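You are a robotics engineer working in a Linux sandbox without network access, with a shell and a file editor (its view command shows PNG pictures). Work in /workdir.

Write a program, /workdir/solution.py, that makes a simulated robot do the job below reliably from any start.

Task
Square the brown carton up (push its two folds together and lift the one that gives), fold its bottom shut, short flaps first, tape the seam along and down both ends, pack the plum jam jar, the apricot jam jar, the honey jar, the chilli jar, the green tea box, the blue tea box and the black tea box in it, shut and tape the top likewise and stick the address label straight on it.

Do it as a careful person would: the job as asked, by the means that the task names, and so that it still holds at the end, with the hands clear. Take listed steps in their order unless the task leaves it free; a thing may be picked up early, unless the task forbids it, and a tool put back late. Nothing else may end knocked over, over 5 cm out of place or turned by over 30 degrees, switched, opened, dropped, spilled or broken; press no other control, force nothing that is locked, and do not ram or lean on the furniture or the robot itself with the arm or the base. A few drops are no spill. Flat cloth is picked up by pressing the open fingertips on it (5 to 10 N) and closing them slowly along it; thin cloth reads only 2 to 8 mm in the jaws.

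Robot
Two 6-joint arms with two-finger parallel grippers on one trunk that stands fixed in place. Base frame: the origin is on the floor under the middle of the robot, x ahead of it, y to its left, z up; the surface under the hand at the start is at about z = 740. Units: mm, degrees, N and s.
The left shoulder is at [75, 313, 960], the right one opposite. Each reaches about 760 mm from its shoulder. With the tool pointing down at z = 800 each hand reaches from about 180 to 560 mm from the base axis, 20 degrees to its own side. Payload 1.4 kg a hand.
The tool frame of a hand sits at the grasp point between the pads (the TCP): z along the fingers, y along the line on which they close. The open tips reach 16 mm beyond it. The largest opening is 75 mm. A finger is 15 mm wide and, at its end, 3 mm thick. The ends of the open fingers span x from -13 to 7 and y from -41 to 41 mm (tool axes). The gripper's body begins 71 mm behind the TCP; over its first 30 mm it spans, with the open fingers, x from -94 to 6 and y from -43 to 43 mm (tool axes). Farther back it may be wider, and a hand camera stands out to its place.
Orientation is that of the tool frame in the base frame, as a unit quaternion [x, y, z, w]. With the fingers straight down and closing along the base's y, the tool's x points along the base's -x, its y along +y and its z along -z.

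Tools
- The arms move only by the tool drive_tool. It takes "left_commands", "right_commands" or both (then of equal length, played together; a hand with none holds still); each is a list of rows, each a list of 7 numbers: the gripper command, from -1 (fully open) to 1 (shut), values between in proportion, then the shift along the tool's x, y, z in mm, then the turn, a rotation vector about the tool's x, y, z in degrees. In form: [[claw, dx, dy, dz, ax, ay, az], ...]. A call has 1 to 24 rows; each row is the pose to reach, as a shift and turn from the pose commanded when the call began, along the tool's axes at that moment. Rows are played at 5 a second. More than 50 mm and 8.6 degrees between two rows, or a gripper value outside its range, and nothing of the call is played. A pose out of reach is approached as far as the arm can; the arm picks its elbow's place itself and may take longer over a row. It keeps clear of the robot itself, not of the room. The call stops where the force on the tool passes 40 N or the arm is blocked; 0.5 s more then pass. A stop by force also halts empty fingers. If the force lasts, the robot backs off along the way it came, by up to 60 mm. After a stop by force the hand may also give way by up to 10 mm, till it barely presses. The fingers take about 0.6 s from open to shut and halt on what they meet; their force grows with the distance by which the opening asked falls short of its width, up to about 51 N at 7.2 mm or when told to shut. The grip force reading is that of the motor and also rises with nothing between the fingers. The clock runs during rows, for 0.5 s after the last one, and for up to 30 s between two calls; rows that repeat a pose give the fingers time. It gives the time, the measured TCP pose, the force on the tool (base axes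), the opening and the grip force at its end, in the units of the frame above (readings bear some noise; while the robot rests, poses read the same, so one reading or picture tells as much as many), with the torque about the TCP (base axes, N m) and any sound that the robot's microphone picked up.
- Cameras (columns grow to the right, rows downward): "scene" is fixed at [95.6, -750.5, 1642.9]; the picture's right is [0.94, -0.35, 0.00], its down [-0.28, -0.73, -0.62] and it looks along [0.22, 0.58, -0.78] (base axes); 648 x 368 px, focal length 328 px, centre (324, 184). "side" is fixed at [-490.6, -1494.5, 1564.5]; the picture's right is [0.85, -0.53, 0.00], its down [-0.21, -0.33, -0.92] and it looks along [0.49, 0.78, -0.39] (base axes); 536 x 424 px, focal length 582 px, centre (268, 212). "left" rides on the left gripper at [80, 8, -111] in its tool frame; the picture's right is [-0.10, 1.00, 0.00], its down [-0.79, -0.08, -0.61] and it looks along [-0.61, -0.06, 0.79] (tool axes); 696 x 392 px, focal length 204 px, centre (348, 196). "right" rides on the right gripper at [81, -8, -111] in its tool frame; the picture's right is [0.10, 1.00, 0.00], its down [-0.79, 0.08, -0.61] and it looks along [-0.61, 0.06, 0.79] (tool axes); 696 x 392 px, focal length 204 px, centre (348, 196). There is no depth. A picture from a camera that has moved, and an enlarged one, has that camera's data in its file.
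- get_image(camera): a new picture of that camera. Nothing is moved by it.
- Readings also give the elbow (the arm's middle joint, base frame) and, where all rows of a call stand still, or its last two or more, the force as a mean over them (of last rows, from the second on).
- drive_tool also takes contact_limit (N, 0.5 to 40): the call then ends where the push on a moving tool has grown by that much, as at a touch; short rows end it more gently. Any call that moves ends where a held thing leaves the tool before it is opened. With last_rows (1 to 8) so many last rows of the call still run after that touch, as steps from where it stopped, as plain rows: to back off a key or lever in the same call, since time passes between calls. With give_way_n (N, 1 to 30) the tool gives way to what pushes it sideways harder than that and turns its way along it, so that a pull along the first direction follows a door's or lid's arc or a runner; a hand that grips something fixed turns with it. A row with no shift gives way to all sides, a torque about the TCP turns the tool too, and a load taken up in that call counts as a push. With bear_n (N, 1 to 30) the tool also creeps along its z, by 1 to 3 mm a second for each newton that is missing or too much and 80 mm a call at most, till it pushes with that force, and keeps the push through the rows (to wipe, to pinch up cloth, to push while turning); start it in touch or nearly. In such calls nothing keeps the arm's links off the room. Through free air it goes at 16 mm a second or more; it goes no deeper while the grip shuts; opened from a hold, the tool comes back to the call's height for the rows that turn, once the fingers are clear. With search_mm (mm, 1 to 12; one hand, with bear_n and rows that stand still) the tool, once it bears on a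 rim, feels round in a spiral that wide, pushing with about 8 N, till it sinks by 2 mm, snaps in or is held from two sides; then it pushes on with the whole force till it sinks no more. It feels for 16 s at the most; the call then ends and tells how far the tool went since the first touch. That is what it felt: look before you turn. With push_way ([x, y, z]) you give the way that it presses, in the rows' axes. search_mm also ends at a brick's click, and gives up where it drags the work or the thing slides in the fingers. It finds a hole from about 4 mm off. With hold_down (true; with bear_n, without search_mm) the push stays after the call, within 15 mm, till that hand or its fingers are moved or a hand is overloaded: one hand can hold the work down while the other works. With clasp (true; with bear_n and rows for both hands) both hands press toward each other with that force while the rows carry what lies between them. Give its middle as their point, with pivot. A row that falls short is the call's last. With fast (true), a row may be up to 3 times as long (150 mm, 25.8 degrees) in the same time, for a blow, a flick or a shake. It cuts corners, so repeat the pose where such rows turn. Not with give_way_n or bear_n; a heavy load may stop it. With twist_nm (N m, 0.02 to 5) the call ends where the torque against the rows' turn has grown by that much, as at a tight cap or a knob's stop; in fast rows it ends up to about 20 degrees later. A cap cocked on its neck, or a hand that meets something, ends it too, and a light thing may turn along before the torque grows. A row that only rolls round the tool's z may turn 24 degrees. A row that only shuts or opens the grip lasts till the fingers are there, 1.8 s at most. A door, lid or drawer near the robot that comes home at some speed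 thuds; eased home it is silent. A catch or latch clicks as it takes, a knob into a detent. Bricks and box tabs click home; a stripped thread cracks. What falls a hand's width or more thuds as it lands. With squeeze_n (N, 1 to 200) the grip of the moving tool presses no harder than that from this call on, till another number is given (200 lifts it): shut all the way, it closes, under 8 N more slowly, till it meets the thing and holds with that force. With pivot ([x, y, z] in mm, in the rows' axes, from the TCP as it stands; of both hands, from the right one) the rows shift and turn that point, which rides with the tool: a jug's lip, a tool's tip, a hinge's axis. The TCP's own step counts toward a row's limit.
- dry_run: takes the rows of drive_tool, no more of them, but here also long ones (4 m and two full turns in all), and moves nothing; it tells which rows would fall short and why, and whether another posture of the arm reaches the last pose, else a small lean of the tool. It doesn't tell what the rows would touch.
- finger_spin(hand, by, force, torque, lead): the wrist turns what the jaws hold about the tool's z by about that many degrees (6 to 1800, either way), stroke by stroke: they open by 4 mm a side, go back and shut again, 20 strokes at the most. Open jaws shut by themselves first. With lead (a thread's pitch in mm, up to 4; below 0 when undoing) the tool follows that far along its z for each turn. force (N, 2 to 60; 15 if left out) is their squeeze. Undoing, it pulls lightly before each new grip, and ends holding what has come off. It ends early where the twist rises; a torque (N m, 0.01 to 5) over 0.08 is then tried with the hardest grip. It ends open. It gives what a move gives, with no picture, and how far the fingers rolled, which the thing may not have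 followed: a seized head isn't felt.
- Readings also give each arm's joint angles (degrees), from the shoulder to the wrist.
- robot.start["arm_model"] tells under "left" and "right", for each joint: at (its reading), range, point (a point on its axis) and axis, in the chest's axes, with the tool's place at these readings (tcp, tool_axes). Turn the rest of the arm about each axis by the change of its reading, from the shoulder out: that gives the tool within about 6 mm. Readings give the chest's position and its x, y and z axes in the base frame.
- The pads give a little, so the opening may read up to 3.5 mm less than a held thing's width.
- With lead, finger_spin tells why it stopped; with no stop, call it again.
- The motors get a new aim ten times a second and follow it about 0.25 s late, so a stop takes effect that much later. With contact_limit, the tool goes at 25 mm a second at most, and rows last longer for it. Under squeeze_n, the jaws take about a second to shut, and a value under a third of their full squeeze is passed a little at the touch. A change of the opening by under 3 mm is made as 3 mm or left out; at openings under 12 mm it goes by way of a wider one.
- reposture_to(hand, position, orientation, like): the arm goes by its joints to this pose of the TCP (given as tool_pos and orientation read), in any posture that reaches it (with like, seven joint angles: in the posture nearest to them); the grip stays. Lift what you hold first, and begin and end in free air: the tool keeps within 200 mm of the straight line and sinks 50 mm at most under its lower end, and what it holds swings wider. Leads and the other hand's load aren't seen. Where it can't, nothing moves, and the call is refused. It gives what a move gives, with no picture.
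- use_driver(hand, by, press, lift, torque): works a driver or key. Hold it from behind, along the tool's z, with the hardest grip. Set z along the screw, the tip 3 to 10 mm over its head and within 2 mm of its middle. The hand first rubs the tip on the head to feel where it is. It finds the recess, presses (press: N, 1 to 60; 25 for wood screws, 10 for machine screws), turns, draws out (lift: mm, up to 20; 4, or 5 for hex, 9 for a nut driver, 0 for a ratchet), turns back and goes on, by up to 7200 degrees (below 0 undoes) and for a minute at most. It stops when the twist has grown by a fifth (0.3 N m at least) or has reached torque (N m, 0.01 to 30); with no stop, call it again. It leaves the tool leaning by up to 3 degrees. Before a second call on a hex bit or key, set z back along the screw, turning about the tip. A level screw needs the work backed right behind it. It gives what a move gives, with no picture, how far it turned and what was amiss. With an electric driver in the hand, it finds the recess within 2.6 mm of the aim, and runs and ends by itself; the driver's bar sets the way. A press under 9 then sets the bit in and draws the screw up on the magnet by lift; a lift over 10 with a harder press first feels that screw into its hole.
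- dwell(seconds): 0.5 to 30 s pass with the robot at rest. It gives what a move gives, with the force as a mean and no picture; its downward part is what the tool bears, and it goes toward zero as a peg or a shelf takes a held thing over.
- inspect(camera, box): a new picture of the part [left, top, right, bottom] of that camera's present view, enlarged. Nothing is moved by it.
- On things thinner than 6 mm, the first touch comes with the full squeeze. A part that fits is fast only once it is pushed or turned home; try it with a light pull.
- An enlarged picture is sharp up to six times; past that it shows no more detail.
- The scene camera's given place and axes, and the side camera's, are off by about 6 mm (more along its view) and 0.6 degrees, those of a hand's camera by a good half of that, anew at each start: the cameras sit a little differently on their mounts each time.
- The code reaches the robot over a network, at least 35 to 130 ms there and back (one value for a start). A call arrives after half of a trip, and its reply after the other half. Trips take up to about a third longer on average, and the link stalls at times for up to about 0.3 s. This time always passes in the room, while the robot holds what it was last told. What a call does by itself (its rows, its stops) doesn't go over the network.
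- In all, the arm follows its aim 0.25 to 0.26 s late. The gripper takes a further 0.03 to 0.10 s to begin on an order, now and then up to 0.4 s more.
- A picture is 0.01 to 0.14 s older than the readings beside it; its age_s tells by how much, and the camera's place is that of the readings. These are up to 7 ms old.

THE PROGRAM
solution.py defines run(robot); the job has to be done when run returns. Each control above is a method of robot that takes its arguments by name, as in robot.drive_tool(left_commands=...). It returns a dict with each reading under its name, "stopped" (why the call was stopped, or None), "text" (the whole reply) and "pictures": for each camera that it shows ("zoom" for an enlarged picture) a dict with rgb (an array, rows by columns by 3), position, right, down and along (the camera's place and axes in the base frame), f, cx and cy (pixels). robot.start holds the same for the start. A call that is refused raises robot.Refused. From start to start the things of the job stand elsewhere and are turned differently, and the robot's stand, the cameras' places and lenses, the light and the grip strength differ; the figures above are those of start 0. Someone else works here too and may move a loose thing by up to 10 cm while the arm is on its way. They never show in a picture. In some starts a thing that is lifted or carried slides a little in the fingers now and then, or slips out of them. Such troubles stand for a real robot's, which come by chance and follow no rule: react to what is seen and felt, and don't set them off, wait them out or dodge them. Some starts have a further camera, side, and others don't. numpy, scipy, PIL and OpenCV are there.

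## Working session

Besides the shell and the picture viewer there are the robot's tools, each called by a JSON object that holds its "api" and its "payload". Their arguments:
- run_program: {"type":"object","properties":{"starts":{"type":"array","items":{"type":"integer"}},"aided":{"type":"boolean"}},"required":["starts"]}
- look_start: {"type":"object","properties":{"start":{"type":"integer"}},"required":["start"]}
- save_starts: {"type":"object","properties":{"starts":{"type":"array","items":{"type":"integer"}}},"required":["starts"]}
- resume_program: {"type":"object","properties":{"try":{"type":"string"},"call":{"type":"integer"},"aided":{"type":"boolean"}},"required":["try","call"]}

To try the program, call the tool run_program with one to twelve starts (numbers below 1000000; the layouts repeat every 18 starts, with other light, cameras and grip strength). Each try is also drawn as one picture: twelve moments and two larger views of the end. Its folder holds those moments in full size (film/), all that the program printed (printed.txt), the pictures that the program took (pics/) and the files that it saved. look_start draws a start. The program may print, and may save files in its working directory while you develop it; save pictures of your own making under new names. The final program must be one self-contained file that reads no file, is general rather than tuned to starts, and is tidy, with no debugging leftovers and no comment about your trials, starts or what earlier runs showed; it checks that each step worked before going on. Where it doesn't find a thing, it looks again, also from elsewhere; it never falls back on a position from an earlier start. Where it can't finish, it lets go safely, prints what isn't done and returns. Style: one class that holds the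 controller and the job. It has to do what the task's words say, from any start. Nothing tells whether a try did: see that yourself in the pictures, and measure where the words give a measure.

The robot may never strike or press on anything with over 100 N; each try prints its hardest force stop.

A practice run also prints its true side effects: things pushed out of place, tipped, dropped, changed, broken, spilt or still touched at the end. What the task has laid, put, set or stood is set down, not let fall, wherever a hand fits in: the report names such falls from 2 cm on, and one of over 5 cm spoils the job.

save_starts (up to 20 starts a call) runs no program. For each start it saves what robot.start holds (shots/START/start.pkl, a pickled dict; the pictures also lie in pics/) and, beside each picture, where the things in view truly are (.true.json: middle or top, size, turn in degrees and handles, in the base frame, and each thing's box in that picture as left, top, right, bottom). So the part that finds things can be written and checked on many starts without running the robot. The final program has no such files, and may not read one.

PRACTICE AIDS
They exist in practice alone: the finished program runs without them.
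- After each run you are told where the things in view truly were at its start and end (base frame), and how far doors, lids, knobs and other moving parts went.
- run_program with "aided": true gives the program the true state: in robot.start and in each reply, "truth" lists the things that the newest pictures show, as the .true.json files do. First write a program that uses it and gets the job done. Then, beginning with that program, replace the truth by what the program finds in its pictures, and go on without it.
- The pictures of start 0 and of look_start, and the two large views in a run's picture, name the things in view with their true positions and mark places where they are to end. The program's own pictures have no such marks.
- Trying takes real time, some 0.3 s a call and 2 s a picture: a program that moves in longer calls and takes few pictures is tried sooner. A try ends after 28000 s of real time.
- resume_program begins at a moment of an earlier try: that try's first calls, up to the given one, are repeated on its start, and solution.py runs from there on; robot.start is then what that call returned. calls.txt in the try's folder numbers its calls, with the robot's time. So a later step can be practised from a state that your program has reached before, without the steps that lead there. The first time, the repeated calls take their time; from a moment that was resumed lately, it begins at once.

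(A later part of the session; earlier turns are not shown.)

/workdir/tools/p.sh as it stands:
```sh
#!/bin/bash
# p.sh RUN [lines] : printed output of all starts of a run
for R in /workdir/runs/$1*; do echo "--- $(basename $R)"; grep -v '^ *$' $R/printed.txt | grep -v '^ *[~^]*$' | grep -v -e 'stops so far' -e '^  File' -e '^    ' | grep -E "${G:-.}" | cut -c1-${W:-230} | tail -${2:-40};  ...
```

```bash
cd /workdir; ls runs | tail -14
```

```text
076_start4
076_start5
077_start66
077_start67
077_start68
077_start69
077_start70
077_start71
077_start72
077_start73
077_start74
077_start75
077_start76
077_start77
```

```bash
cd /workdir && G='!!|Trying|##|Error' W=170 tools/p.sh 077 | sed -n '150,260p'; cat src/f_goods.py
```

```text
--- 077_start76
  ## 147 the left forearm leant on something, up to 7 N
  ## 148 the left forearm leant on something, up to 8 N
  ## 149 the left forearm leant on something, up to 8 N
  !! [185|49] stand_bottom_up:1566
Trying again: the carton doesn't stand up.
  !! [214|53] stand_bottom_up:1566
Trying again: the carton doesn't stand up.
  !! [243|57] stand_bottom_up:1566
Trying again: the carton doesn't stand up.
  ## 356 heard: snap
  !! [542|93] pack_next:1429/take_good:1337/take:1291
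Trying again: the left hand has missed a good.
  !! [555|97] pack_next:1429/take_good:1330/check_good:1349
Trying again: a good is not as it was.
  ## 726 heard: rip, rip, snap, rip
  ## 727 heard: snap, rip, snap
--- 077_start77
  !! [141|41] open_carton:2050/square_up:1510
Trying again: the carton doesn't stay square.
  ## 297 heard: snap
  ## 508 stopped in row 5 (left hand): the held thing left the tool; the commanded pose is now the measured one
  !! [508|82] pack_next:1438/move:964
Trying again: stopped in row 5 (left hand): the held thing left the tool; the commanded pose is now the measured one.
  ## 616 heard: rip, rip, snap, rip
  ## 617 heard: snap
    # ------------------------------------------------------------ where the work is done

    def spot(self, name):
        """Where the carton stands for each part of the job, within both hands' reach and on the table."""
        near = self.table.near
        if name == "packing":
            ahead = max(390, near + 115) - 60
            aside = np.sqrt(430 ** 2 - ahead ** 2)
            return vec(60 + ahead, 300 - aside, heading(vec(aside, ahead)))
        return {"folding": vec(max(415, near + 120), -55, 10), "taping": vec(max(425, near + 120), -65, 54),
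                "turning": vec(max(435, near + 130), -50, 0), "closing": vec(max(428, near + 115), -60, 54)}[name]

    def reserved(self):
        """The room that the carton still needs on the table."""
        blocks = [block_at(self.spot("packing"), (0, 0, 50), (105, 140, 50))]
        if self.carton.stance is not UPRIGHT:
            blocks.append(block_at(self.spot("turning"), (10, -15, 50), (195, 165, 50)))
        if self.carton.stance is None:
            blocks.append(block_at(self.carton.x, (10, -37, 50), (175, 135, 50)))
        return blocks

    def low_passes(self, arm):
        """Poses close over the table that an arm still has to go through with the carton."""
        flat, poses = self.carton.x, []
        if self.carton.stance is None:
            if arm is self.left:
                poses += [brace(214, 0), brace(145, 12, 0, 35), brace(80, 8, 0, 60, -15)]
            else:
                poses += [lifter(-215, 3), lifting(30, 0), lifting(60, 0), lifter(-155, 160), lifter(-245, 190)]
            poses = [placed(pose, fold_site(flat)) for pose in poses]
            start = shifted(flat, -30, -37) if flat[0] > 410 else self.spot("folding") + (10, 0, -10)
            poses += [placed(clasping(arm.side, half, 32), start, 90) for half in (122, 150)]
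        if self.carton.stance is not UPRIGHT:
            poses += [placed(clasping(arm.side, half, 45), self.spot("turning") - (20, 0, 0), 100) for half in (87, 115)]
        return poses

    def swept(self, arm):
        """The balls of an arm in all its low passes."""
        q = [self.solve(arm, pose) for pose in self.low_passes(arm)]
        return np.hstack(self.outline(arm, vec(*q), SHUT)).reshape(-1, 4) if q else vec((0, 0, 0, 0))

    def leeway(self, blocks, arm):
        """How far each block is from the carton's reserved room and an arm's low passes."""
        zones, balls = self.reserved(), self.swept(arm)
        return vec(*[min(gap(balls, block).min() - 4,
                         *[gap(np.c_[corners(block), np.zeros(8)], zone).min() for zone in zones]) for block in blocks])

    # ------------------------------------------------------------ taking and putting

    def take(self, arm, thing, pose, width, squeeze, note_load):
        """Shut the fingers on a thing at a pose and lift it off the table."""
        self.drive(arm, pose, step=15, settle=1)
        if not -6.5 < self.jaws(arm, SHUT, squeeze) - width < 9:
            raise RuntimeError(f"the {arm.name} hand has missed {thing.name}")
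        arm.held, arm.source, arm.girth = thing, pose, min(self.width(arm), width)
        note_load()
        self.drive(arm, self.reachable(arm, moved(pose, 40 * Z, grip=SHUT)), step=15)
        self.check_hold(arm)

    def check_hold(self, arm):
        if self.width(arm) < arm.girth - 6:
            raise RuntimeError(f"{arm.held.name} has left the {arm.name} hand")

    def put(self, arm, pose, opening):
        """Set down what a hand holds close above a pose, let go and draw back."""
        pose = pose._replace(grip=SHUT)
        self.drive(arm, self.reachable(arm, moved(pose, 20 * Z)), step=20, settle=1)
        self.check_hold(arm)
        self.drive(arm, moved(pose, -3 * Z), step=7, hold=1)
        if self.pose(arm).p[2] > pose.p[2] + 22:
            raise RuntimeError(f"{arm.held.name} doesn't go down into its place")
        self.carry(arm)
        self.drive(arm, pose, hold=1)
        arm.held = None
        self.jaws(arm, min(arm.girth + opening, OPEN))
        self.drive(arm, self.reachable(arm, moved(pose, 45 * Z, grip=None)), step=15, hold=1)

    def graded(self, good, grips):
        """(room, grip) for the given ways to take a good, the roomiest first."""
        arm, blocks = self.left, self.surroundings() + self.things(good)
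        poses = [placed(grip.before, good.x, good.floor) for grip in grips]
        lifted = [self.reachable(arm, moved(pose, 45 * Z)) for pose in poses]
        room = np.minimum(self.room(arm, poses, blocks, 70), self.room(arm, lifted, blocks, 70))
        return sorted(zip(room, grips), key=lambda entry: -entry[0])

    def handiest(self, goods):
        return max(goods, key=lambda good: self.graded(good, shifting_grips(good.size)[::3])[0][0])

    def take_good(self, good, hand):
        arm, was = self.left, good.x
        hover = self.reachable(arm, moved(placed(hand, was, good.floor), 50 * Z, grip=70))
        self.move(arm, hover, hold=2)
        self.check_good(good, [self.photo(arm)])
        if length(good.x[:2] - was[:2]) > 22:
            raise RuntimeError("a good is not where it was")
        self.stay(arm, hover)
        pose = placed(hand, good.x, good.floor)
        self.drive(arm, self.reachable(arm, moved(pose, 30 * Z)), step=20, settle=1)
        balls = np.c_[(corners(good_block(good), -14) - pose.p) @ pose.R, np.full(8, 16)]
        self.take(arm, good, pose, good.size[abs(hand.R[:, 1]).argmax()], 20, lambda: self.carry(arm, balls))

    def check_good(self, good, views):
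        """Measure a good anew. If the pictures don't show it so, it is looked for from several sides."""
        guess = good_shape(good), good.x, (8, 8, .01 if good.size is JAR[0] else 10)
        try:
            self.locate(good, good.look, [guess], views, (20, 0, 5), [self.left], 1)
        except RuntimeError:
            self.forget(good)
            self.find_goods(self.views_of(vec(*good.x[:2], TABLE + 30), [self.left], 3))
            found = self.goods[-1]
            if found.look != good.look or found.size is not good.size or length(found.x[:2] - good.x[:2]) > 22:
                raise RuntimeError("a good is not as it was")
            turn = 0 if good.size is JAR[0] else wrap(found.x[2] - good.x[2], 360 if good.look == "gold" else 180)
            good.x, self.goods[-1] = vec(*found.x[:2], good.x[2] + turn), good

    def forget(self, good):
        self.goods = [other for other in self.goods if other is not good]

    def free_spots(self, good):
        """Places where a good is out of the way, and their merits: clear of other things and within easy reach."""
        spots = GRID[::4, ::4].reshape(-1, 3)
        reach = length((spots - shoulder(-1))[:, :2])
        keep = self.on_table(spots, 42) & (reach > 230) & (reach < 600) & (spots[:, 1] > 100)
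        spots, reach = spots[keep] + 35 * Z, reach[keep]
        free = np.min([gap(np.c_[spots, np.full(len(spots), 32)], block) for block in self.things(good)], 0)
        clear = self.leeway([Block(spot, np.eye(3), vec(30, 30, 35)) for spot in spots], self.left)
        merit = np.minimum(free, 42) - .15 * np.maximum(reach - 480, 0) - 99 * ((clear < 14) | (free < 15))
        merit -= .01 * length(spots[:, :2] - good.x[:2])
        best = list(product([k for k in np.argsort(-merit)[:60] if merit[k] > -50], range(0, 360, 20)))
        if not best:
            raise RuntimeError("there is no free spot for a good")
        return [vec(*spots[k, :2], yaw) for k, yaw in best], vec(*[merit[k] for k, _ in best])

    def set_aside(self, good):
        """Move a good to a free spot from where the next move is easy. A lying one is stood up if it can be."""
        def room(hand):
            return self.room(arm, [placed(hand, x) for x in places], self.surroundings() + self.things(good), 68)

        arm, (places, merit), options = self.left, self.free_spots(good), {}
        kinds = [shifting_grips(good.size), shifting_grips(good.size, (-20, 20))]
        for grips in kinds if standing(good.size) else [righting_grips(good.size), *kinds]:
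            size = grips[0].size
            following = packing_grips(size, 180) if standing(size) else righting_grips(size)
            prospect = merit + np.clip(np.max([room(grip.before) for grip in following], 0), -30, 20)
            for here, grip in self.graded(good, grips):
                slant = round(grip.after.R[2, 0], 2)
                if here > 3 and slant not in options:
                    there = room(grip.after)
                    score = np.where(there > 3, 2 * np.minimum(there, min(here, 18)) + prospect, -np.inf)
                    options[slant] = score.max(), grip, places[score.argmax()]
            options = {slant: option for slant, option in options.items() if option[0] > -np.inf}
            if options:
                break
        else:
            raise RuntimeError("there is no way to move a good")
        _, grip, x = max(options.values(), key=lambda option: option[0])
        self.take_good(good, grip.before)
        pose = placed(grip.after, x)
        self.move(arm, self.reachable(arm, moved(pose, 45 * Z)), step=30)
        self.put(arm, pose, 22)
        good.x, good.size, good.floor = x, grip.size, 0.0
        self.check_good(good, [self.photo(arm)])

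    def all_goods(self):
        if len(self.goods) < sum(GOODS.values()):
            self.find_goods([])
        return [good for good in self.goods if not good.packed]

    def make_room(self):
        """Move the goods that are in the way of the work on the carton."""
        for _ in range(10):
            goods = self.all_goods()
            leeway = self.leeway([good_block(good) for good in goods], self.left)
            if leeway.min(initial=99) > 6:
                return self.rest(self.left)
            self.set_aside(self.handiest([good for good, each in zip(goods, leeway) if each <= 6]))
        raise RuntimeError("there is no room for the carton")

    def pack_next(self, post):
        """Pack one good, jars first, or bring one within reach that can't be packed from where it is."""
        arm, goods = self.left, self.all_goods()
        ready = [(*self.graded(good, packing_grips(good.size, 10 if good.look == "gold" else 180))[0], good)
                 for good in goods if standing(good.size)]
        jars = [good for good in goods if good.look == "gold"]
        ready = [way for way in ready if way[0] > 8 and (way[-1].look == "gold" or not jars)]
        if not ready:
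            return self.set_aside(self.handiest(jars or goods))
        _, grip, good = max(ready, key=lambda way: way[0])
        done = sum(other.packed and (other.look == "gold") == bool(jars) for other in self.goods)
        x, y, yaw = SLOTS["jar" if jars else "tea"][done]
        floor = 7 if abs(y) > 20 else 3.5
        self.take_good(good, grip.before)
        self.stay(self.right, post)
        self.find_carton(self.right, views=[self.photo(self.right)])
        self.stay(self.right, post)
        slot = shifted(self.carton.x, x, y, yaw)
        pose = placed(packing_grips(good.size, 360)[0].after, slot, floor)
        over = shifted(self.carton.x, .85 * x, np.clip(y, 0, 75))
        shaft = [self.reachable(arm, Pose(vec(*where[:2], TABLE + z), pose.R))
                 for where, z in ((over, 285), (over, 210), (slot, 150))]
        self.move(arm, shaft[0], step=35)
        self.drive(arm, shaft[1:], step=20)
        self.put(arm, pose, 12)
        good.x, good.floor, good.packed = slot, floor, True
        self.drive(arm, shaft[::-1])

    def pack(self):
        self.rest(self.left)
        post = self.viewpoints(self.right, vec(*self.carton.x[:2], TABLE + 90), 420, rises=(30, 50), turns=(-130, -70))[0]
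        self.stay(self.right, post)
        for _ in range(20):
            if sum(good.packed for good in self.goods) == sum(GOODS.values()):
                return self.rest(self.left, self.right)
            self.attempt(self.pack_next, [self.left], post)
        raise RuntimeError("the goods don't come within reach")
```

```bash
cd /workdir && cat src/b_work.py src/c_motion.py
```

```text
# ---------------------------------------------------------------- hand poses, in the frame of the thing worked on

DOWN = frame(-Z, -X)


def placed(pose, x, height=0.0):
    R = rot(Z, x[2])
    return Pose(R @ pose.p + (x[0], x[1], TABLE + height), R @ pose.R, pose.grip, R @ pose.force)


def tip(x, y, z, R, grip=SHUT, force=np.zeros(3)):
    """The pose with the fingertips at a point, none of their corners lower."""
    return touching(vec(x, y, z), R, grip)._replace(force=force)


def fold_site(flat, share=1.0):
    """The hands work as far out along the flat carton's folds as keeps their cameras off the robot's platform."""
    need = max(325 - shifted(flat, -25, 214)[0], 350 - shifted(flat, -35, -217)[0])
    return shifted(flat, share * np.clip(need, 0, 50))


def brace(y, z, push=0, lean=32, x=-25):
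    """The left fingers at the flat carton's left fold, leant so as to bear on its lower layer."""
    return tip(x, y, z, rot(X, -lean) @ DOWN, force=-push * Y)


def lifter(y, z, force=np.zeros(3), lean=12, x=-35):
    """The right fingers at its right fold."""
    return tip(x, y, z, rot(X, lean) @ rot(Y, -25) @ DOWN, force=force)


def lifting(angle, push, lean=1, off=0):
    """They push toward the left fold, at first upright so as to bear on the upper layer."""
    y, z = -35 - 170 * cos(angle), 170 * sin(angle) + 1
    return lifter(y - off, z, push * unit(vec(0, 205 - y, 4 - z)), np.interp(angle, (10, 18, 30), (lean, 12, 20)))


def overbending(angle, off=0):
    return lifter(-35 - 160 * cos(angle) - off, 160 * sin(angle), lean=20, x=-20)


def clasping(side, half, pitch, push=0, lean=42):
    """Shut fingers on a wall at y = half or -half, pointing ahead and down by the pitch."""
    inward = side * Y
    R = frame(inward * sin(lean) + vec(cos(pitch), 0, -sin(pitch)) * cos(lean), vec(-sin(pitch), 0, -cos(pitch)))
    return Pose(-inward * half - 16 * R[:, 2], R, SHUT, inward * push)


# From here on heights count from the hinges of the long flaps.

def on_short_flap(out, angle, R, push, off, span, reach=60, x=0):
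    way, normal = Z * cos(angle) - out * sin(angle), out * cos(angle) + Z * sin(angle)
    point = out * HALF_LONG + (x, 0, -3.5) + way * reach + normal * (1.75 + off)
    return touching(point, R, span, push, normal, span)


def astride(side, shear, grip, back=0):
    """A hand has the upper edge of the upright short flap on its side."""
    return backed(Pose(vec(0, -side * HALF_LONG, 68), rot(Z, shear) @ leaning(-X, 25), grip), back)


def left_flap(angle, push=0, off=0):
    return on_short_flap(Y, angle, leaning(Y, 40), push, off, 70, np.interp(angle, (15, 50), (70, 60)))


def right_flap(angle, push=0, off=0):
    """On the empty carton, with two fingertips far apart so that it keeps square."""
    R = leaning(-Y, np.interp(angle, (30, 100), (28, 12)), Y)
    return on_short_flap(-Y, angle, R, push, off, 70, np.interp(angle, (15, 50), (73, 60)))


def right_top_flap(angle, push=0, off=0):
    return on_short_flap(-Y, angle, leaning(-X, 28), push, off, 0, 62, 16)


def keeping(angle, push=0, off=0):
    """The left hand keeps its short flap down and leaves room for the right hand."""
    return on_short_flap(Y, angle, leaning(Y, 58), push, off, 50, 56)


def wedge(angle, push=0, lift=0, grip=OPEN):
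    """The open right hand holds both short flaps, one with each finger."""
    reach, bias = np.interp(angle, (65, 93), (70, 78)), np.interp(angle, (65, 93), (40, 45))
    return tip(16, reach * sin(angle) + bias - HALF_LONG, reach * cos(angle) - 1.7 + lift,
               leaning(-X, 20), grip, -push * Z)


HOVERING = moved(wedge(93, 0, 75, SHUT), -45 * Y)
NEAR, FAR = -1, 1


def pinching(flap, angle, grip=SHUT, push=0, back=0):
    """The left hand has the left end of a long flap between its fingers."""
    T = rot(Y, -flap * angle)
    pose = Pose(flap * HALF_WIDE * X + T @ vec(0, 103, 64), T @ leaning(Y, 73), grip)
    return backed(pose, back, force=-push * Z)


def holding(angle, push=0, lift=0):
    """The right hand keeps the near long flap down."""
    return tip(60 * sin(angle) - HALF_WIDE, -50, 1.7 + 60 * cos(angle) + lift, leaning(-X, 20), OPEN,
               push * (X * cos(angle) - Z * sin(angle)))


def sweeping(flap, angle, push=0, lift=0, off=0):
    """One left finger turns a long flap; once both are shut, each finger holds one of them."""
    lean = np.interp(angle, (20, 54, 75), (55, 48, 36)) if flap == NEAR else 44
    x = flap * (HALF_WIDE - 62 * sin(angle) + (1.7 + off) * cos(angle) - 22.5)
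    return tip(x, 94 if flap == NEAR else 60, 1.7 * sin(angle) + 62 * cos(angle) + lift, leaning(Y, lean), 45,
               -push * (Z * sin(angle) + flap * X * cos(angle)))


def anchoring(lift, push=0):
    """The left hand pins the carton down beside the seam."""
    return tip(68, 20, 1.7 + lift, leaning(level(30), 45, Y), force=-push * Z)


def dragging(grip, back=0):
    """The left hand has the upper edge of the upright far flap."""
    return backed(Pose(vec(HALF_WIDE, 30, 72), leaning(Y, 25), grip), back)


# The hand on the gun's handle, in the gun's frame: to move it about, and to tape with it.
MOVING_GRIP = Pose(vec(44, 0, -7), leaning(-X, 20))
TAPING_GRIP = Pose(vec(46, 0, -7), leaning(-X, 8, X))


def rolling(grip, y, z, rise, force=np.zeros(3)):
    """The hand when the roller's axis is at (y, z) over the seam and the handle rises toward +y."""
    R = frame(-X, -Y * cos(rise) - Z * sin(rise))
    return Pose(vec(0, y, z) + R @ (grip.p - ROLLER), R @ grip.R, SHUT, force)


def on_label(x, z, pitch, grip=SHUT, aside=0, turn=0):
    """Fingertips that point along x and down by the pitch, one above the other."""
    R = frame(vec(cos(pitch), 0, -sin(pitch)), Y) @ rot(Y, turn)
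    return Pose(vec(x, aside, z) - 16 * R[:, 2], R, grip)


def dabbing(x, z, push=0):
    return tip(x, 0, z, leaning(X, 30), 44, -push * Z)


def on_good(size, tilt, depth=25, yaw=0, roll=0):
    """Fingers that reach a depth below a good's top, the wrist leant along their x and rolled about it."""
    R = rot(Z, yaw) @ rot(X, roll) @ leaning(X, tilt)
    return Pose(Z * (size[2] - depth + 7 * cos(tilt)) - 9 * R[:, 2], R)


# A way to take a good: the hand in the good's frame, the same when it has been put down, and its size then.
Grip = namedtuple("Grip", "before after size")


def packing_grips(size, step):
    """The hand keeps high enough for its camera to clear the carton's flaps."""
    return [Grip(hand, hand, size) for hand in (on_good(size, -8, 14, yaw) for yaw in range(0, 360, step))]


def shifting_grips(size, skews=(0,)):
    """Any grip that keeps a good as it is. A skew one turns a box a little as the fingers shut."""
    yaws = [yaw + skew for yaw in range(0, 360, 10 if size is JAR[0] else 90 if standing(size) else 180) for skew in skews]
    angles = product(range(0, 70, 10), yaws, (0,)) if standing(size) else product(range(-45, 61, 15), yaws, (-20, 0, 20))
    return [Grip(hand, hand, size) for hand in (on_good(size, tilt, 25, *turns) for tilt, *turns in angles)]


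def righting_grips(size):
    """A lying good is taken aslant, so that it can be stood up. A jar's lid lies toward its x."""
    upright, grips = JAR[0] if size is JAR[1] else TEA[0], []
    for end, tilt in product((0,) if size is JAR[1] else (0, 180), (50, 58, -45)):
        hand, axes = on_good(upright, tilt), rot(Z, end) @ frame(X, np.sign(tilt) * Z)
        before = Pose(axes @ (hand.p - Z * upright[2] / 2) + Z * size[2] / 2, axes @ hand.R)
        grips.append(Grip(before, on_good(upright, tilt, yaw=90 * (size[1] != upright[1])), upright))
    return grips


# Where the goods go in the carton, in the order of packing: x, y and the heading of the hand's x.
SLOTS = {"jar": ((48, -58, 0), (-48, -58, 180), (0, 91, 90), (48, 54, 0)),
         "tea": ((46, -2, 0), (-46, -2, 180), (-46, 52, 180))}


class Packer:
    """The controller of both arms, their cameras, and the job."""

    def __init__(self, robot):
        self.robot = robot
        self.reply = robot.start
        self.random = np.random.default_rng(0)
        self.left, self.right = self.new_arm("left", -1), self.new_arm("right", 1)
        self.arms = (self.left, self.right)
        self.patience = 14      # how many more times a step may be tried again
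        self.surveyed = False
        self.table = None
        self.carton = None
        self.gun = None
        self.label = None
        self.goods = []
        self.site = None        # the place and height that work() counts poses from

    # ------------------------------------------------------------ arm control

    def new_arm(self, name, side):
        """errors: offsets of the joints (6), of the base (3) and of the camera's mount (3 + 3)."""
        arm = SimpleNamespace(name=name, side=side, errors=np.zeros(15), way=np.zeros(6), trim=np.zeros(6),
                              casts=[], held=None)
        self.carry(arm)
        (p, R), picture = self.reading(arm)[:2], self.robot.start["pictures"][name]
        arm.camera = Pose(R.T @ (picture["position"] - p), R.T @ camera_axes(picture))
        arm.command = self.reading(arm)._replace(grip=min(self.width(arm), OPEN))
        arm.aim = self.pose(arm)._replace(grip=arm.command.grip)
        return arm

    @staticmethod
    def carry(arm, balls=np.zeros((0, 4)), weight=0.0, centre=np.zeros(3), point=vec(0, 0, 16)):
        """Tell an arm what it holds: its outline, its weight and where that acts, and its working point."""
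        arm.cargo, arm.weight, arm.centre, arm.point = balls, weight, centre, point

    def other(self, arm):
        return self.right if arm is self.left else self.left

    def width(self, arm):
        return self.reply[arm.name + "_gripper_width"]

    def reading(self, arm):
        return Pose(vec(*self.reply[arm.name + "_tool_pos"]),
                    Rotation.from_quat(self.reply[arm.name + "_orientation"]).as_matrix())

    def joints(self, arm):
        return inverse(arm.side, *self.reading(arm)[:2])

    @staticmethod
    def true_pose(arm, q):
        p, R, _ = forward(arm.side, q + arm.errors[:6] + SAG * gravity(q))
        return Pose(p + arm.errors[6:9], R)

    def pose(self, arm):
        return self.true_pose(arm, self.joints(arm) + PLAY * arm.way)

    @staticmethod
    def exact(arm, p, R):
        """The joint readings for true poses, whether within the limits or not."""
        q = inverse(arm.side, p - arm.errors[6:9], R) - arm.errors[:6]
        return q - SAG * gravity(q)

    def solve(self, arm, pose):
        """The joint readings that come nearest to a true pose."""
        q = self.exact(arm, pose.p, pose.R)
        if slack(q) > 2:
            return q

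        def miss(x):
            got = self.true_pose(arm, x)
            return np.r_[got.p - pose.p, 1.5 * rotvec(got.R @ pose.R.T)]

        return least_squares(miss, np.clip(q, LOW + 2.1, HIGH - 2.1), bounds=(LOW + 2, HIGH - 2), xtol=1e-4).x

    def reachable(self, arm, pose, spare=6):
        """The pose, its wrist leant toward the shoulder as far as reach demands."""
        across = np.cross((pose.p - shoulder(arm.side)) * (1, 1, 0), Z)
        axes = rot(across, np.arange(0., 62, 2)) @ pose.R
        room = np.minimum(slack(self.exact(arm, pose.p, axes)), spare)
        return pose._replace(R=axes[room.argmax()])

    @staticmethod
    def order(arm, q, force):
        """The pose to command so that the soft joints come to q and the tool exerts a force."""
        q = (q + arm.way * (FRICTION - PLAY) + DROOP * gravity(q) + arm.trim
             + yielding(arm.side, q, force, arm.point) + yielding(arm.side, q, Z * arm.weight, arm.centre))
        return Pose(*forward(arm.side, np.clip(q, LOW + (.5, .5, -4, .5, .5, .5), HIGH - (.5, .5, -4, .5, .5, .5)))[:2])

    def call(self, control, **arguments):
        try:
            reply = getattr(self.robot, control)(**arguments)
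        except self.robot.Refused as refusal:
            raise RuntimeError(f"{control} was refused: {refusal}")
        if "left_tool_pos" in reply:
            self.reply = reply
        return reply

    def send(self, orders, **options):
        """Play (arm, commanded poses) pairs together. Raises if a call ends before its last row.

        A loaded arm gets a pause at the end of each call, to catch up.
        """
        rows = [[] for _ in orders]
        for k in range(len(orders[0][1])):
            spans = [(poses[k - 1] if k else arm.command, poses[k]) for arm, poses in orders]
            parts = int(max(max(length(b.p - a.p) / 49, length(rotvec(a.R.T @ b.R)) / 8.4) for a, b in spans)) + 1
            for row, (a, b) in zip(rows, spans):
                row += [between(a, b, (i + 1) / parts) for i in range(parts)]
        pause = 3 if len(rows[0]) > 24 and any(arm.weight for arm, _ in orders) else 0
        for first in range(0, len(rows[0]), 24 - pause):
            for (arm, _), row in zip(orders, rows):
                (p, R), part = arm.command[:2], row[first:first + 24 - pause]
                options[arm.name + "_commands"] = [
                    np.r_[1 - 2 * to.grip / OPEN, R.T @ (to.p - p), rotvec(R.T @ to.R)].tolist()
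                    for to in part + part[-1:] * pause]
                arm.command = part[-1]
            reply = self.call("drive_tool", **options)
            short = [line for line in reply["text"].splitlines() if "out of reach" in line or "would meet" in line]
            if reply["stopped"] or short:
                for arm, _ in orders:
                    arm.command = self.reading(arm)._replace(grip=arm.command.grip)
                    arm.aim = self.pose(arm)._replace(grip=arm.command.grip)
                raise RuntimeError(reply["stopped"] or short[0])

    def resume(self, arm):
        """In free air after a stop: make the commanded pose known again."""
        arm.command = self.reading(arm)._replace(grip=arm.command.grip)
        self.call("reposture_to", hand=arm.name, position=list(self.reply[arm.name + "_tool_pos"]),
                  orientation=list(self.reply[arm.name + "_orientation"]), like=list(self.reply[arm.name + "_joint angles"]))

    def go(self, left=None, right=None, step=30, turn=6, hold=0, settle=0):
        """Move either hand or both along straight lines through true poses."""
        paths = [(arm, [arm.aim] + ([way] if isinstance(way, Pose) else list(way)))
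                 for arm, way in zip(self.arms, (left, right)) if way is not None]
        stations = [[] for _ in paths]
        for k in range(1, len(paths[0][1])):
            for _, way in paths:
                if way[k].grip is None:
                    way[k] = way[k]._replace(grip=way[k - 1].grip)
            spans = [way[k - 1:k + 1] for _, way in paths]
            parts = int(max(max(length(b.p - a.p) / step, length(rotvec(a.R.T @ b.R)) / turn,
                                length(b.force - a.force) / 2) for a, b in spans) - 1e-6) + 1
            for row, (a, b) in zip(stations, spans):
                row += [between(a, b, (i + 1) / parts) for i in range(parts)]
        orders = []
        for (arm, way), row in zip(paths, stations):
            arm.trim, last, poses = np.zeros(6), self.solve(arm, arm.aim), []
            for pose in row:
                q = self.solve(arm, pose)
                moves = abs(q - last) > .08
                arm.way, last = np.where(moves, np.sign(q - last), arm.way), np.where(moves, q, last)
                poses.append(self.order(arm, q, pose.force)._replace(grip=pose.grip))
            arm.aim = way[-1]
            orders.append((arm, poses + poses[-1:] * hold))
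        self.send(orders)
        for _ in range(settle):
            self.settle(*[arm for arm, _ in paths])

    def work(self, left=None, right=None, **options):
        """As go, with poses in the frame of the present site."""
        self.go(*[way and [placed(pose, *self.site) for pose in ([way] if isinstance(way, Pose) else way)]
                  for way in (left, right)], **options)

    def drive(self, arm, way, **options):
        self.go(**{arm.name: way}, **options)

    def settle(self, *arms):
        """Take out what the joints' friction has left of the way to the aim."""
        orders = []
        for arm in arms:
            q = self.solve(arm, arm.aim)
            now, goal = self.pose(arm), self.true_pose(arm, q)
            if length(now.p - goal.p) > 2.5 or length(rotvec(now.R.T @ goal.R)) > 1:
                error = q - self.joints(arm) - PLAY * arm.way
                moves = abs(error) > (.15, .25, .25, .3, .3, .5)
                arm.way, arm.trim = np.where(moves, np.sign(error), arm.way), arm.trim + .8 * error * moves
                orders.append((arm, [self.order(arm, q, arm.aim.force)._replace(grip=arm.aim.grip)] * 2))
        if orders:
            self.send(orders)

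    def jaws(self, arm, width, squeeze=200):
        """Work the fingers alone and give their opening once they are at rest."""
        arm.aim = arm.aim._replace(grip=width)
        for _ in range(4):
            before = self.width(arm)
            self.send([(arm, [arm.command._replace(grip=width)])], squeeze_n=squeeze)
            if abs(self.width(arm) - before) < 1 or abs(self.width(arm) - width) < 1:
                break
        return self.width(arm)

    def wait(self, seconds):
        self.call("dwell", seconds=seconds)

    # ------------------------------------------------------------ keeping clear

    def outline(self, arm, q, width):
        """The arm at N sets of joint readings, as convex groups of balls, each (N, count, 4)."""
        p, R, chain = forward(arm.side, q + arm.errors[:6])
        p = p + arm.errors[6:9]
        top, elbow, bend, wrist, centre = (point + arm.errors[6:9] for point in chain)
        hand = hand_balls(arm.side, width) + ([arm.cargo] if len(arm.cargo) else [])
        groups = [(p[:, None] + balls[:, :3] @ R.transpose(0, 2, 1), balls[:, 3]) for balls in hand]
        out = np.cross(unit(centre - wrist), level(arm.side * q[:, 0] + 90))
        for a, b, radius, count in ((centre + 50 * out, centre + 70 * out, 38, 2), (wrist, centre, 30, 3),
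                                    (bend, wrist, 36, 5), (elbow, bend, 42, 2), (top, elbow, 35, 5)):
            groups.append((a[:, None] + (b - a)[:, None] * np.linspace(0, 1, count)[:, None], radius))
        return [np.dstack([points, np.broadcast_to(radius, points.shape[:2])]) for points, radius in groups]

    def clearances(self, arm, q, width, blocks, partner=True):
        """The room at N sets of joint readings to each of: the table, the robot's own parts and the blocks."""
        groups = self.outline(arm, q, width)
        balls, front = np.hstack(groups), np.hstack(groups[:-3])
        room = [balls[..., 2] - balls[..., 3] - TABLE, gap(front, MAST) - 40]
        room += [gap(front, block) - 20 for block in (PLATFORM, *COLUMNS)]
        room += [gap(balls, block) for block in blocks]
        room.append(self.apart(front, groups[-1]) - 5)
        if partner:
            other = self.other(arm)
            theirs = np.hstack(self.outline(other, self.joints(other)[None], other.aim.grip))
            room.append(self.apart(balls[:, ::2], theirs[:, ::2]) - 55)
        return np.stack([each.min(1) for each in room], 1)

    @staticmethod
    def apart(a, b):
        distance = length(a[:, :, None, :3] - b[:, None, :, :3]) - a[:, :, None, 3] - b[:, None, :, 3]
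        return distance.min(2)

    def route(self, arm, goal, width, margin=25):
        """Joint readings that lead from the arm's aim to a goal and keep clear of everything."""
        start, blocks = self.solve(arm, arm.aim), self.obstacles()
        ends = self.clearances(arm, np.array([start, goal]), width, blocks)
        ends = np.minimum(ends, np.maximum(ends.min(1, keepdims=True), 10))

        def densely(stops):
            return np.vstack([np.linspace(a, b, int(abs((b - a) * (1.6, 1.6, 1.3, 1, 1, .7)).max() / 6) + 2)[1:]
                              for a, b in zip(stops, stops[1:])])

        def excess(path):
            """Near its ends a path may be as close to a thing as they are."""
            points = np.vstack([path, (path + np.vstack([start, path[:-1]])) / 2])
            from_ends = abs(points[:, None] - (start, goal)).max(2, keepdims=True)
            need = np.minimum((ends - 2 + .7 * np.maximum(from_ends - 3, 0)).min(1), margin)
            return np.maximum(need - self.clearances(arm, points, width, blocks), 0).max(1).sum() / 2

        def raised(q, height):
            p, R = self.true_pose(arm, q)[:2]
            return self.solve(arm, self.reachable(arm, Pose(p + Z * max(height - p[2], 10), R)))

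        options, lifted = [[]], raised(start, 880)
        for height in (900, 970, 1030, 1090):
            a, middle, b = (raised(q, height) for q in (start, (start + goal) / 2, goal))
            options += [[middle], [lifted, middle], [a], [b], [a, b]]
        tried = []
        for attempt in range(300):
            if attempt < len(options):
                stops = options[attempt]
            else:
                stops = min(tried, key=lambda entry: entry[0])[1] or [(start + goal) / 2]
                stops = stops if len(stops) > 2 or attempt % 3 else [stops[0], (stops[0] + stops[-1]) / 2, stops[-1]]
                stops = [np.clip(q + self.random.normal(0, 9, 6), LOW + 5, HIGH - 5) for q in stops]
            path = densely([start, *stops, goal])
            tried.append((excess(path), stops, path))
            if tried[-1][0] == 0:
                return path
        worst, _, path = min(tried, key=lambda entry: entry[0])
        if worst > 30:
            raise RuntimeError(f"the {arm.name} hand finds no free way")
        return path

    def move(self, arm, pose, step=45, hold=0, settle=0):
        """Take a hand to a pose by a way that keeps clear of everything. It opens halfway, or shuts at the end."""
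        wide = max(arm.aim.grip, pose.grip or SHUT)
        path = self.route(arm, self.solve(arm, pose), max(wide, self.width(arm)))
        way = [self.true_pose(arm, q)._replace(grip=wide if 2 * k > len(path) else None) for k, q in enumerate(path[:-1])]
        self.drive(arm, way + [pose], step=step, turn=8, hold=hold, settle=settle)

    def approach(self, left=None, right=None, **options):
        """As move, with poses in the frame of the present site."""
        for arm, pose in ((self.right, right), (self.left, left)):
            if pose:
                self.move(arm, placed(pose, *self.site), **options)

    def room(self, arm, poses, blocks, width=SHUT):
        """For each true pose, the least of the room round the arm and twice the slack of its joints."""
        q = self.exact(arm, vec(*[pose.p for pose in poses]), vec(*[pose.R for pose in poses]))
        room = 2 * slack(q)
        near = room > 0
        if near.any():
            room[near] = np.minimum(room[near], self.clearances(arm, q[near], width, blocks, False).min(1))
        return room

    def rest_pose(self, arm):
        p = shoulder(arm.side) + (235, -20 * arm.side, 60)
        return self.reachable(arm, Pose(p, leaning(-X, 10), None if len(arm.cargo) else SHUT))

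    def stay(self, arm, pose):
        """Take a hand to a pose unless it is there."""
        if length(arm.aim.p - pose.p) > 30:
            self.move(arm, pose, hold=2)

    def rest(self, *arms):
        for arm in arms:
            self.stay(arm, self.rest_pose(arm))
```

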